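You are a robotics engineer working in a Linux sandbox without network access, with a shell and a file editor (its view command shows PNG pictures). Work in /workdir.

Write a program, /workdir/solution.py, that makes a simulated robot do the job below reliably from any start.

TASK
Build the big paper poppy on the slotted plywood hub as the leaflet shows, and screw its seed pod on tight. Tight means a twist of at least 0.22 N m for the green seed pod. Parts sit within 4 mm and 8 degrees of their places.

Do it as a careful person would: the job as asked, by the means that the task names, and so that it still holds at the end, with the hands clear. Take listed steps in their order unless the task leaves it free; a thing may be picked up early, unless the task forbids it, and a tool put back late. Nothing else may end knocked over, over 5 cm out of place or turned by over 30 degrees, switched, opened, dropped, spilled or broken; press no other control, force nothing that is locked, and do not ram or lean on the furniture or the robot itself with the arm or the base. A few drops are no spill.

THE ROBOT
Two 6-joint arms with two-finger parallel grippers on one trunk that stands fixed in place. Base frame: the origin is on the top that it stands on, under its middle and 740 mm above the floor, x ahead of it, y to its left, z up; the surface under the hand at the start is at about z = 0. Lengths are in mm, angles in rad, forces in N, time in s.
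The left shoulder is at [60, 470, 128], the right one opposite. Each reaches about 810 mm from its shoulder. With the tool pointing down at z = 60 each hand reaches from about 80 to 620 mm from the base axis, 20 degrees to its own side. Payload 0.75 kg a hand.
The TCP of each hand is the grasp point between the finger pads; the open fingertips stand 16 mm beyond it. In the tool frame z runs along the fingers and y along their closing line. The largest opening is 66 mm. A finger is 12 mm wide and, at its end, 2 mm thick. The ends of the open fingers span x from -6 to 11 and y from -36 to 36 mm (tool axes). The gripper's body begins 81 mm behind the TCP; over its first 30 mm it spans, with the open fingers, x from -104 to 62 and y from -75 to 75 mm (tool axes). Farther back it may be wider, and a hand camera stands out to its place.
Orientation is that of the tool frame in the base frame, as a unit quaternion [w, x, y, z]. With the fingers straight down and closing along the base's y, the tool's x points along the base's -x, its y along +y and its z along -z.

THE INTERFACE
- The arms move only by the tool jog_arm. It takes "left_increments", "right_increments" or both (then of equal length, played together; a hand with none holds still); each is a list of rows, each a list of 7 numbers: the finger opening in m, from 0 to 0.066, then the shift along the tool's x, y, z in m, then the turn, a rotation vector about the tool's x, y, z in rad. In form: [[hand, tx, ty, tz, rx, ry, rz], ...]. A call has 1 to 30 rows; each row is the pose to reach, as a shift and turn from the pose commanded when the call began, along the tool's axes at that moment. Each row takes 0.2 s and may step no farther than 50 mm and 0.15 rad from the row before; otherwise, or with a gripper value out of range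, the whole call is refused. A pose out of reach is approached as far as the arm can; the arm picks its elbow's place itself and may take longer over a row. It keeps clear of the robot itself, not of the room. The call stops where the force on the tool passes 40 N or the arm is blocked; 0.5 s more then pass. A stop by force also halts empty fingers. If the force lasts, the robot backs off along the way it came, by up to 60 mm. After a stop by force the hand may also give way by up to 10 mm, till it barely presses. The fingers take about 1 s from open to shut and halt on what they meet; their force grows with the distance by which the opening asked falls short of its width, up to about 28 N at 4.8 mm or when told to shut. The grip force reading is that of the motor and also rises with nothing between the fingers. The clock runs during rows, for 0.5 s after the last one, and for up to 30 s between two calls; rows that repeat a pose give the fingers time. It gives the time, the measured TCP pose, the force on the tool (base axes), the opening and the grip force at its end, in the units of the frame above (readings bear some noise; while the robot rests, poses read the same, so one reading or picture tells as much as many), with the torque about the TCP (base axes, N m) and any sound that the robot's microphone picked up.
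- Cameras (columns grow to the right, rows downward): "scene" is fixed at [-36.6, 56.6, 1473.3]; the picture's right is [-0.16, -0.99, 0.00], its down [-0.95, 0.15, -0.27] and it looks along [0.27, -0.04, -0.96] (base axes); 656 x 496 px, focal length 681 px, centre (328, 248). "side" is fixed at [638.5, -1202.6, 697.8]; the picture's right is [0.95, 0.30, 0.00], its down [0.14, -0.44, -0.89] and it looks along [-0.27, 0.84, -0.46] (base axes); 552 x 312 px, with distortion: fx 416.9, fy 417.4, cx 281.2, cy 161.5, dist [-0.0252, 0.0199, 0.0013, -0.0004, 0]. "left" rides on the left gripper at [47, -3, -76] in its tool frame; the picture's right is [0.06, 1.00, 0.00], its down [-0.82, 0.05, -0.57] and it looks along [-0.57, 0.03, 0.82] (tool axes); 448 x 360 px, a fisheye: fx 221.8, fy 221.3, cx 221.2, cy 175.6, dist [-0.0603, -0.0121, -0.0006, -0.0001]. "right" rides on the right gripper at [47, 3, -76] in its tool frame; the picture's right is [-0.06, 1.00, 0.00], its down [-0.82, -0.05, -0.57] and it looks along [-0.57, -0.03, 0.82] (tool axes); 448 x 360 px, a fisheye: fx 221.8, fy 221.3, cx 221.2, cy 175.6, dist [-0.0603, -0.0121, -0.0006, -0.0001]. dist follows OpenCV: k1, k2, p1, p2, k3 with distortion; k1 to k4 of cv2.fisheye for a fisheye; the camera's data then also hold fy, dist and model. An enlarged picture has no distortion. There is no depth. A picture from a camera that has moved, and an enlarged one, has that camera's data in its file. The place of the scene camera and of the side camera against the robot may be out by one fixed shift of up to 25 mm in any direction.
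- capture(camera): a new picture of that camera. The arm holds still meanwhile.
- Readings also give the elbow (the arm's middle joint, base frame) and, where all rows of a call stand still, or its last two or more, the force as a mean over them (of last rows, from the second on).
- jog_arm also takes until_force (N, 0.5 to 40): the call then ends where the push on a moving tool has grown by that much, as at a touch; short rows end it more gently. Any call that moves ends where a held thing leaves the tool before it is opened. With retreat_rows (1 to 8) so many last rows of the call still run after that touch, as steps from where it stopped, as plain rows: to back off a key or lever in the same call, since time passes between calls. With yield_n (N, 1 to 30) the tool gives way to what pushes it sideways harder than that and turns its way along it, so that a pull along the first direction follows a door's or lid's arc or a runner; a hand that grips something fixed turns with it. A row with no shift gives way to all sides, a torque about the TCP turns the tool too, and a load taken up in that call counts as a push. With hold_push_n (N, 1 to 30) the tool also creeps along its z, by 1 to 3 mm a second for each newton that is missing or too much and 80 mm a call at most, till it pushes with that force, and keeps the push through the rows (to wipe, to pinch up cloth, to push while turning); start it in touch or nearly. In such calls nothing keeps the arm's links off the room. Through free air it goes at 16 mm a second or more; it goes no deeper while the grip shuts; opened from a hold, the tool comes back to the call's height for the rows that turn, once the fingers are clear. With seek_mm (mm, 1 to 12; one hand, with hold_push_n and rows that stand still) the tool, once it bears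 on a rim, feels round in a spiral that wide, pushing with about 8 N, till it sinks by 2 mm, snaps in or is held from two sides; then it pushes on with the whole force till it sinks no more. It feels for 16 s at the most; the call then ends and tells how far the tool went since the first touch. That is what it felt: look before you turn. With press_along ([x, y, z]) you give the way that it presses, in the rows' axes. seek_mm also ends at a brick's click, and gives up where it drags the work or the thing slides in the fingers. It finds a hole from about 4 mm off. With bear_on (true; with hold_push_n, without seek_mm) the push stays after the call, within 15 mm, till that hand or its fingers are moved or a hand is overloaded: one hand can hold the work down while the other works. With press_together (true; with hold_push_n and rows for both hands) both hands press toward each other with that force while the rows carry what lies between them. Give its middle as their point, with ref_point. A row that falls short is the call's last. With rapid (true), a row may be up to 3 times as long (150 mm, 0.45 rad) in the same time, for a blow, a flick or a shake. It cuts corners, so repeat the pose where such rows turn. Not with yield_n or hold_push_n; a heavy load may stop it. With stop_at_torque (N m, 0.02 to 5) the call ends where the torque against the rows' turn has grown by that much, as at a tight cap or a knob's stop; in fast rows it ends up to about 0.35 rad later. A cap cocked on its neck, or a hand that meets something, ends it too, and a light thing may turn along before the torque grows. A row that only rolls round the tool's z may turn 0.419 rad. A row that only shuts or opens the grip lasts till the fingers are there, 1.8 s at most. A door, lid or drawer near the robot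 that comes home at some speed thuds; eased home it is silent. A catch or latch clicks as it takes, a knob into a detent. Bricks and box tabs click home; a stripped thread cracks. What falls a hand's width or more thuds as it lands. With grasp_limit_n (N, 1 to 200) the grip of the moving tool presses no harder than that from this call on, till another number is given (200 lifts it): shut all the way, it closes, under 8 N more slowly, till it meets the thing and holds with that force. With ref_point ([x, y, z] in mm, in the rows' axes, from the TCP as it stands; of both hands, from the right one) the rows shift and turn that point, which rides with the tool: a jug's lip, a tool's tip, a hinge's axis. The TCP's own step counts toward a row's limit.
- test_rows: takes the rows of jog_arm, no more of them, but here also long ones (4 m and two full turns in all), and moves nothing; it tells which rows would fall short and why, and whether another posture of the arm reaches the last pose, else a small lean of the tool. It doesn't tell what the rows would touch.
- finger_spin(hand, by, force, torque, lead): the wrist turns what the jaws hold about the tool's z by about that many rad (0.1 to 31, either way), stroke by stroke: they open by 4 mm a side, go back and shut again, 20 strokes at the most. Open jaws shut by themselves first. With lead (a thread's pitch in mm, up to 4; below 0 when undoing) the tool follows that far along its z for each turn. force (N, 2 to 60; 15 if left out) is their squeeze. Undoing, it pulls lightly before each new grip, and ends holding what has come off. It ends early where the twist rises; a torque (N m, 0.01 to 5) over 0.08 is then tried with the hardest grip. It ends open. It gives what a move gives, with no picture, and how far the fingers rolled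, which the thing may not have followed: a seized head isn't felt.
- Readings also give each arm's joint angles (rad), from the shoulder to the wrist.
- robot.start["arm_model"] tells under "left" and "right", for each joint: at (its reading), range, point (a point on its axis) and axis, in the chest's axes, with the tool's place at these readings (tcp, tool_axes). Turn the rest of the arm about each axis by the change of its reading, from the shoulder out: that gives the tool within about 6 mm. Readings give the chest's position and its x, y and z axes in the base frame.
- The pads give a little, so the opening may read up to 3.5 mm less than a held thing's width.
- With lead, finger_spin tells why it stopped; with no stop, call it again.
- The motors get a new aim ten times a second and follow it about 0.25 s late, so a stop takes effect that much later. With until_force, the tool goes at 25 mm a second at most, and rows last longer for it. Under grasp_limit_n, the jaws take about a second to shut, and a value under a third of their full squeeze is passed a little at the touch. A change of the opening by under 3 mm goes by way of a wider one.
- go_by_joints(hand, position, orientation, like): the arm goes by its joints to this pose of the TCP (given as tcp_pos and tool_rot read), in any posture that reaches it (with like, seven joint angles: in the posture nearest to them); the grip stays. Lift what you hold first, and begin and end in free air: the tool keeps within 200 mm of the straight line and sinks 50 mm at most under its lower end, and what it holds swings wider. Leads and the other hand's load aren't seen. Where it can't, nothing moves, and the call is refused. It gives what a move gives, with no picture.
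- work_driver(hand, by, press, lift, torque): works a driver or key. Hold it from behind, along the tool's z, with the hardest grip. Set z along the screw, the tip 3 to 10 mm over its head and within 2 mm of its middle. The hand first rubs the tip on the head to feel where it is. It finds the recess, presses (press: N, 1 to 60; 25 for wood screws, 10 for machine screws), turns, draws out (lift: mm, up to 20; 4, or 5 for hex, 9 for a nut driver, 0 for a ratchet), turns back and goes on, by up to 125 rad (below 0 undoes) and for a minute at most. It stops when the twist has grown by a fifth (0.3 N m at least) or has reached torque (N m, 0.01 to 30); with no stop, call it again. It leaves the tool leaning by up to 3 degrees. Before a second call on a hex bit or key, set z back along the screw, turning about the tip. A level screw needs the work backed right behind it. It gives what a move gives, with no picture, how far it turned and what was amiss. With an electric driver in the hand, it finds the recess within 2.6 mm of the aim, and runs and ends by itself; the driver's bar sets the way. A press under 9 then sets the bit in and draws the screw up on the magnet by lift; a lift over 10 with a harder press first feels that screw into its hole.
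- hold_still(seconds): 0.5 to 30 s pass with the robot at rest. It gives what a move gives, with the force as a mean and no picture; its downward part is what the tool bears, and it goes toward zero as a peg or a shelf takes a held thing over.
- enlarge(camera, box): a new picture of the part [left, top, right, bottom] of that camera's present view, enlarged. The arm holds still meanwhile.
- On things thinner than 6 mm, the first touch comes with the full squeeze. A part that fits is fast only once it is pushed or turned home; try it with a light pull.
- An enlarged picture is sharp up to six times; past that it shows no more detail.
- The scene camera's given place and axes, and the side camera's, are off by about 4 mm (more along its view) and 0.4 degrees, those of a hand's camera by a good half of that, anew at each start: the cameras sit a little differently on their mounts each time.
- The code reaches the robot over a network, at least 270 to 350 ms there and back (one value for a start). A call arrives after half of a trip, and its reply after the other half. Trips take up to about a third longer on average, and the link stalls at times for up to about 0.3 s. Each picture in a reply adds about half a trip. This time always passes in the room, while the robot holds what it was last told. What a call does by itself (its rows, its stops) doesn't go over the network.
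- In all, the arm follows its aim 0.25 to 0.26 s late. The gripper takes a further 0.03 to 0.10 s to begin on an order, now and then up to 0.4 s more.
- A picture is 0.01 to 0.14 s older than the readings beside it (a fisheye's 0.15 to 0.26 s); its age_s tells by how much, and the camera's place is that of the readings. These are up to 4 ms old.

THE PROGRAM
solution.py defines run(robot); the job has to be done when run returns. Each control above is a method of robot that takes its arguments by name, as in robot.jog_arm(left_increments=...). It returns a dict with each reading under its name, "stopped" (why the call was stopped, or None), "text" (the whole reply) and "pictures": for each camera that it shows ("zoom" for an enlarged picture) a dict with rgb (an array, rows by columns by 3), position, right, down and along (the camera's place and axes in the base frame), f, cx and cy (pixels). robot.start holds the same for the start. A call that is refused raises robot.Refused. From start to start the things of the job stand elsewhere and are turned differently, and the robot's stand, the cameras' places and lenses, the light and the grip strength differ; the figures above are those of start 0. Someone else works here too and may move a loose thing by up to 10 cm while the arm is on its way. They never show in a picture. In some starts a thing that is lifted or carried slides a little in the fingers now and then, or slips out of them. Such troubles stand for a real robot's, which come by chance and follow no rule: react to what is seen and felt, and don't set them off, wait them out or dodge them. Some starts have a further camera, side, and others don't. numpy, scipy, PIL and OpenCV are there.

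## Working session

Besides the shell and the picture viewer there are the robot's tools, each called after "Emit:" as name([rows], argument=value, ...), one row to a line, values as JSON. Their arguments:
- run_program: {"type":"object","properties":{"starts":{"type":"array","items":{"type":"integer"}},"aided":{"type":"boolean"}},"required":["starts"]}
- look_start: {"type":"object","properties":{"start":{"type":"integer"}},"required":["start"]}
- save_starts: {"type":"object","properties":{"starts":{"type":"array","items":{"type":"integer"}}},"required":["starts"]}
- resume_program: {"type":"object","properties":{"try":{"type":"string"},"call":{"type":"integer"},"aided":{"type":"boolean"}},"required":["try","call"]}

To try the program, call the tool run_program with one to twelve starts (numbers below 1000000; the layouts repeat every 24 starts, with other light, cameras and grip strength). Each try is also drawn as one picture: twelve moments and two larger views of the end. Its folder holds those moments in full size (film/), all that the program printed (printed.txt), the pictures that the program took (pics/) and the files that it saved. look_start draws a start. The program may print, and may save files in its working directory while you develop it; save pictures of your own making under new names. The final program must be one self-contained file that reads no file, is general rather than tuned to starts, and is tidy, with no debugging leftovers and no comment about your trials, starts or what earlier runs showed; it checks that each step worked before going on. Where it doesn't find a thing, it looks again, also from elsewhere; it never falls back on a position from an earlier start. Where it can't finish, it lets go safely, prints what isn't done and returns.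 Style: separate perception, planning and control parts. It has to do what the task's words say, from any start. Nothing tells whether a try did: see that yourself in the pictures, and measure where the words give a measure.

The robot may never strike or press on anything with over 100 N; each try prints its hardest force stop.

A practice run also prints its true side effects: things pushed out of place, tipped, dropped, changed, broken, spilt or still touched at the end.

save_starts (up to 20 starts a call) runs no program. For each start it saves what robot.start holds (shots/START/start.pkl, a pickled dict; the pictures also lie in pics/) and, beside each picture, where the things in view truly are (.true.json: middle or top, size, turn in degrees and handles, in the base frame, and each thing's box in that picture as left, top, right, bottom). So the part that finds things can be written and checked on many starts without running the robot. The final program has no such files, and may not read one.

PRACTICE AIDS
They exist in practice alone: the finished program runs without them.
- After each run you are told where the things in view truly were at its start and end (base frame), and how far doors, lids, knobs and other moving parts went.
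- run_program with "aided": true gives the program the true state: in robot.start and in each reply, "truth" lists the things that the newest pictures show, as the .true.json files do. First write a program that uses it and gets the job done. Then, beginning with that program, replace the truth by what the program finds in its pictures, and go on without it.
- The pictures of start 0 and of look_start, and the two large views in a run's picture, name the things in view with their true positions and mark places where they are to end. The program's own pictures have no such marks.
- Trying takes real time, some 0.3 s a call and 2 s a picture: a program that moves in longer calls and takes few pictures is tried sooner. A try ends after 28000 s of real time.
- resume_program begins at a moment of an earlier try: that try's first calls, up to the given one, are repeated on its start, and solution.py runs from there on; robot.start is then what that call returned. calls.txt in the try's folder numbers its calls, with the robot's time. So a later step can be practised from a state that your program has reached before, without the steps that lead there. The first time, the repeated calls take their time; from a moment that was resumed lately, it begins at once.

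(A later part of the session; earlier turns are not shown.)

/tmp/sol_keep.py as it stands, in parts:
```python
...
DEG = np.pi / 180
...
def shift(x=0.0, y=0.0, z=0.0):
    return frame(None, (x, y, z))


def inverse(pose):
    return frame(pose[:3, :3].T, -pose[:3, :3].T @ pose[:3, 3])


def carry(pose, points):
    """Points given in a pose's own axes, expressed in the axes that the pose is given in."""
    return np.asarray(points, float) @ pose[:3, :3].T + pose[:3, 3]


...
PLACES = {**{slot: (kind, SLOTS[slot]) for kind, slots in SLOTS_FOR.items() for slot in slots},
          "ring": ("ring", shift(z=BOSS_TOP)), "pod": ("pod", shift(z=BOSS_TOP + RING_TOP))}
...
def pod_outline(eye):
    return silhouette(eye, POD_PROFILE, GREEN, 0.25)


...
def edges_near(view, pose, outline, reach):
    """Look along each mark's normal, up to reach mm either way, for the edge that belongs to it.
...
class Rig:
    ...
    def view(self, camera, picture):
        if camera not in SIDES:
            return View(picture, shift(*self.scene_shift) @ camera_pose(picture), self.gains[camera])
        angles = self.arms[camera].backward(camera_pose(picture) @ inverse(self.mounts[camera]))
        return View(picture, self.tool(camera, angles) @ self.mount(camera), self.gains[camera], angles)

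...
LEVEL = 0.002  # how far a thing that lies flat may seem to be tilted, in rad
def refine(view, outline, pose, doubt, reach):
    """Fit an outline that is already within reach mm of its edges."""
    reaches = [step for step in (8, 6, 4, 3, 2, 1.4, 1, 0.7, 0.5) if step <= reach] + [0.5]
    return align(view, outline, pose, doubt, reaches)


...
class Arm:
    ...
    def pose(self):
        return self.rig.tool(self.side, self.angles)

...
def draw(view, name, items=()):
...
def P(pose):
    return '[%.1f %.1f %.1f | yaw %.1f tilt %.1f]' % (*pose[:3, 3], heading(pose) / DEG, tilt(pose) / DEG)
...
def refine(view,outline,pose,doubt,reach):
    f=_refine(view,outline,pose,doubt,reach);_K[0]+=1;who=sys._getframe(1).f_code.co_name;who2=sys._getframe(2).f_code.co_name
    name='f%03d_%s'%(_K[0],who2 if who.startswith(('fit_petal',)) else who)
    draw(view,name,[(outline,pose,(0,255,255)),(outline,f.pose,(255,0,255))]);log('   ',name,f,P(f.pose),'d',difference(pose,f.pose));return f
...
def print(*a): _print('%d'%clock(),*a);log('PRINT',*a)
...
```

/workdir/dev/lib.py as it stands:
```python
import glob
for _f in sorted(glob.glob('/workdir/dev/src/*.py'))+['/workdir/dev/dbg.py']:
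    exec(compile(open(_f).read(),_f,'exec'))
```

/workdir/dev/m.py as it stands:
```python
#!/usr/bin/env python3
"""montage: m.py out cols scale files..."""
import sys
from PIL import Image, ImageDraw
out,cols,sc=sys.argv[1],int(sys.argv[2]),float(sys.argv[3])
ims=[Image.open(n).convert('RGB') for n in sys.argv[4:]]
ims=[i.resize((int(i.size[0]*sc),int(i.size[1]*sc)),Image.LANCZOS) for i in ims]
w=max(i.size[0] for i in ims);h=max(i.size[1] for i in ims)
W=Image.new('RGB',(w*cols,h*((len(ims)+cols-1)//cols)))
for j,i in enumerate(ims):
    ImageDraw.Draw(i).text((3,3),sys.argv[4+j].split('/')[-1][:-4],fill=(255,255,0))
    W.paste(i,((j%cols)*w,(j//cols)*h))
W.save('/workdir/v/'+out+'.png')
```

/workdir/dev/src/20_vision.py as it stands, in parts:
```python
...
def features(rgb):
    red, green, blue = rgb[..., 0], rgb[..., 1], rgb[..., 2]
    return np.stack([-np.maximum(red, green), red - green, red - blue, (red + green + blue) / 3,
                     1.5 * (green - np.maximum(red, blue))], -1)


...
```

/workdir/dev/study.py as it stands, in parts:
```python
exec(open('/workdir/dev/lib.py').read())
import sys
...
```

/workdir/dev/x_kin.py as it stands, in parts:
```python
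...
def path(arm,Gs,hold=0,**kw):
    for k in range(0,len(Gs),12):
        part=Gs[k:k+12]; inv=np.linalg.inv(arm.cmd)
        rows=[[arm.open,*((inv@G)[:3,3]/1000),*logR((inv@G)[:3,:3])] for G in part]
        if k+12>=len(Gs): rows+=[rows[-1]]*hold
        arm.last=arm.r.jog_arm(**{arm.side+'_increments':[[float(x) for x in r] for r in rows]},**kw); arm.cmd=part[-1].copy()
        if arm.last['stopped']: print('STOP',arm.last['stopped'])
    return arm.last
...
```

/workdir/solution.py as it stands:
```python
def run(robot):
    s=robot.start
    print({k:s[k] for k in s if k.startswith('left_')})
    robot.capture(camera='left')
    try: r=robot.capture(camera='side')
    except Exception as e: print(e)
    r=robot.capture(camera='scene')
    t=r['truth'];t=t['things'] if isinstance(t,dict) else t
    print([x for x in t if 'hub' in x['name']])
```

```bash
cd /workdir; cp /tmp/sol_keep.py solution.py; cat >> dev/lib.py <<'E'
import json
def restore(path):
    class Up(pickle.Unpickler):
        def persistent_load(s,n): return globals()[n]
    return Up(open(path,'rb')).load()
def load_pic(path):
    p=json.load(open(path[:-4]+'.json'));p['rgb']=np.array(Image.open(path).convert('RGB'));return p
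E
cat > dev/t2.py <<'E'
exec(open('/workdir/dev/lib.py').read())
b,start=restore('/workdir/runs/021_start7/state0534.pkl')
v=b.rig.view('right',load_pic('/workdir/runs/021_start7/pics/589_zoom.png'))
seat=b.world.hub.pose@PLACES['pod'][1]
f=refine(v,pod_outline,seat@shift(z=8),(LEVEL,LEVEL,LEVEL,3,3,3),4);print(P(f.pose),f.share,P(seat))
off,spread,found,rates,scale=edges_near(v,f.pose,pod_outline,1.5)
m=pod_outline(carry(inverse(f.pose),v.pose[:3,3]))
print(carry(inverse(f.pose),v.pose[:3,3]),scale.mean())
for p,o,s,fo in list(zip(m.points,off/scale,spread/scale,found))[::2]: print('%4.0f z%4.1f %5.2f %s;'%(np.arctan2(p[1],p[0])/DEG,p[2],o,'' if fo else 'x'),end=' ')
f=refine(v,pod_outline,seat@shift(z=8),(.1,.1,LEVEL,3,3,3),4);print('\n',P(f.pose),f.share)
draw(v,'/workdir/v/p',[(pod_outline,f.pose,(255,0,255))])
E
python3 dev/t2.py
```

```text
[250.6 31.5 59.0 | yaw 6.0 tilt 0.0] 0.08974358974358974 [252.2 34.2 50.3 | yaw 6.0 tilt 0.0]
[ -1.22 -44.18 144.26] 6.193294464724153
 -10 z25.0  0.29 x;  -15 z19.0 -1.50 ;  -25 z19.0 -0.39 ;  -35 z19.0  1.02 x;  -45 z19.0 -1.50 x;  -45 z 0.0 -0.09 x;  -55 z 0.0  0.56 ;  -65 z 0.0  0.99 x;  -75 z 0.0  1.47 x;  -85 z 0.0 -1.20 x;  -95 z 0.0 -1.50 x; -105 z 0.0 -0.78 x; -115 z 0.0  0.49 x; -125 z 0.0 -0.64 x; -135 z 0.0  0.27 x; -140 z13.0  0.90 x; -145 z19.0  1.45 x; -155 z19.0 -1.27 x; -165 z19.0 -0.83 x; -170 z25.0  1.26 x;  180 z25.0  1.50 x;  170 z25.0 -0.53 x;  160 z25.0 -0.47 x;  150 z25.0 -1.28 x;  140 z25.0  1.28 x;  130 z25.0  0.93 x;  120 z25.0 -0.61 x;  110 z25.0  1.50 x;  100 z25.0  0.22 x;   90 z25.0  1.29 ;   80 z25.0 -0.06 ;   70 z25.0 -0.09 ;   60 z25.0 -1.50 ;   50 z25.0 -0.77 x;   40 z25.0  0.07 x;   30 z25.0  0.29 x;   20 z25.0 -0.14 x;   10 z25.0  0.17 x;    0 z25.0  0.20 x; 
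 [252.7 32.8 57.3 | yaw 5.9 tilt 3.0] 0.08974358974358974
```

```bash
cd /workdir; R=runs/021_start7; python3 dev/m.py a 3 0.8 $R/pics/589_zoom.png $R/pics/587_zoom.png $R/pics/544_zoom.png; cat $R/pics/587_zoom.json $R/pics/544_zoom.json; ls $R/f13* | tail -4
```

```text
{"position": [236.8, 68.7, 242.9], "right": [0.9028, 0.4268, -0.0525], "down": [0.3806, -0.7361, 0.5598], "along": [0.2002, -0.5253, -0.827], "f": 210.0, "cx": 227.9, "cy": 334.8, "age_s": 0.226}{"position": [257.4, -8.8, 200.8], "right": [-0.9967, -0.0661, 0.0472], "down": [-0.0288, 0.8311, 0.5554], "along": [-0.0761, 0.5522, -0.8303], "f": 789.9, "cx": 211.1, "cy": 449.4, "age_s": 0.227}runs/021_start7/f133_sight_flower.jpg
runs/021_start7/f134_pod_height.jpg
runs/021_start7/f135_sight_flower.jpg
runs/021_start7/f136_pod_height.jpg
```

View /workdir/v/a.png

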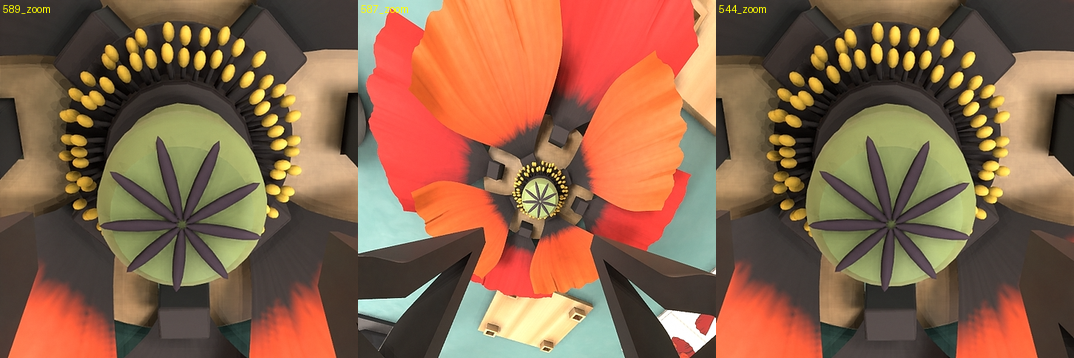

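```bash
cd /workdir; python3 - <<'E'
p='dev/src/20_vision.py';s=open(p).read()
s=s.replace("1.5 * (green - np.maximum(red, blue))], -1)","np.clip(np.minimum(green - blue, 1.5 * green - 1.25 * red), 0, None)], -1)")
open(p,'w').write(s)
E
sed -i "s/^draw/print(v.rgb[130,220],v.rgb[330,170],b.rig.gains)\ndraw/" dev/t2.py; python3 dev/t2.py
```

```text
[243.7 33.5 61.3 | yaw 6.0 tilt 0.0] 0.8589743589743589 [252.2 34.2 50.3 | yaw 6.0 tilt 0.0]
[  5.31 -46.9  141.96] 6.1688596133313744
 -10 z19.0  0.25 ;  -20 z19.0 -0.04 ;  -30 z19.0 -0.11 ;  -35 z13.0 -0.03 ;  -40 z 0.0 -0.71 ;  -50 z 0.0 -1.16 ;  -60 z 0.0 -0.85 ;  -70 z 0.0 -0.79 ;  -80 z 0.0 -0.46 ;  -90 z 0.0 -0.41 ; -100 z 0.0 -0.10 ; -110 z 0.0  0.02 ; -120 z 0.0  0.30 ; -130 z 0.0  0.52 ; -135 z13.0  0.36 ; -140 z19.0  0.16 ; -150 z19.0  0.05 ; -160 z19.0 -0.08 ; -165 z25.0 -0.20 ; -175 z25.0 -0.22 ;  175 z25.0  0.36 ;  165 z25.0 -0.08 ;  155 z25.0  0.01 ;  145 z25.0  0.06 ;  135 z25.0  0.11 ;  125 z25.0  0.11 ;  115 z25.0 -1.38 x;  105 z25.0  0.01 ;   95 z25.0 -0.01 ;   85 z25.0 -0.08 ;   75 z25.0 -0.10 ;   65 z25.0 -0.07 ;   55 z25.0 -0.12 ;   45 z25.0 -0.09 ;   35 z25.0 -0.10 ;   25 z25.0  0.05 ;   15 z25.0  0.14 ;    5 z25.0  0.26 ;   -5 z25.0  0.25 ; 
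 [242.3 33.7 61.5 | yaw 6.0 tilt 4.5] 0.9230769230769231
[135.87 133.03  91.93] [79.11 62.86 72.  ] {'scene': array([1.49, 1.44, 1.48], dtype=float32), 'right': array([1.  , 1.  , 1.01], dtype=float32), 'left': array([0.82, 0.83, 0.85], dtype=float32), 'side': array([1.19, 1.13, 1.11], dtype=float32)}
```

```bash
cd /workdir; sed -i "s/view('right'/view('left'/" dev/t2.py; python3 dev/t2.py
```

```text
[251.9 34.6 57.5 | yaw 6.0 tilt 0.1] 0.9230769230769231 [252.2 34.2 50.3 | yaw 6.0 tilt 0.0]
[ -0.61 -46.71 142.54] 6.157765271646743
 -10 z25.0  0.14 ;  -15 z19.0  0.00 ;  -25 z19.0 -0.05 ;  -35 z19.0  0.12 ;  -40 z13.0  0.22 ;  -45 z 0.0 -0.10 ;  -55 z 0.0 -0.06 ;  -65 z 0.0 -0.09 ;  -75 z 0.0 -0.13 ;  -85 z 0.0 -0.06 ;  -95 z 0.0 -0.16 ; -105 z 0.0 -0.00 ; -115 z 0.0 -0.17 ; -125 z 0.0 -0.02 ; -135 z 0.0 -0.12 ; -140 z13.0  0.25 ; -145 z19.0  0.18 ; -155 z19.0 -0.03 ; -165 z19.0  0.04 ; -170 z25.0  0.17 ;  180 z25.0  0.67 ;  170 z25.0  0.08 ;  160 z25.0  1.33 x;  150 z25.0  0.02 ;  140 z25.0  0.01 ;  130 z25.0 -0.00 ;  120 z25.0 -0.00 x;  110 z25.0 -0.04 ;  100 z25.0 -0.07 ;   90 z25.0 -0.09 ;   80 z25.0 -0.09 ;   70 z25.0 -0.07 ;   60 z25.0 -0.07 ;   50 z25.0 -0.00 x;   40 z25.0 -0.02 ;   30 z25.0  0.04 ;   20 z25.0  0.07 ;   10 z25.0  0.14 x;    0 z25.0  0.06 ; 
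 [251.9 34.7 58.1 | yaw 6.0 tilt 1.4] 0.9230769230769231
[111.09 110.64  77.75] [64.68 52.28 60.89] {'scene': array([1.49, 1.44, 1.48], dtype=float32), 'right': array([1.  , 1.  , 1.01], dtype=float32), 'left': array([0.82, 0.83, 0.85], dtype=float32), 'side': array([1.19, 1.13, 1.11], dtype=float32)}
```

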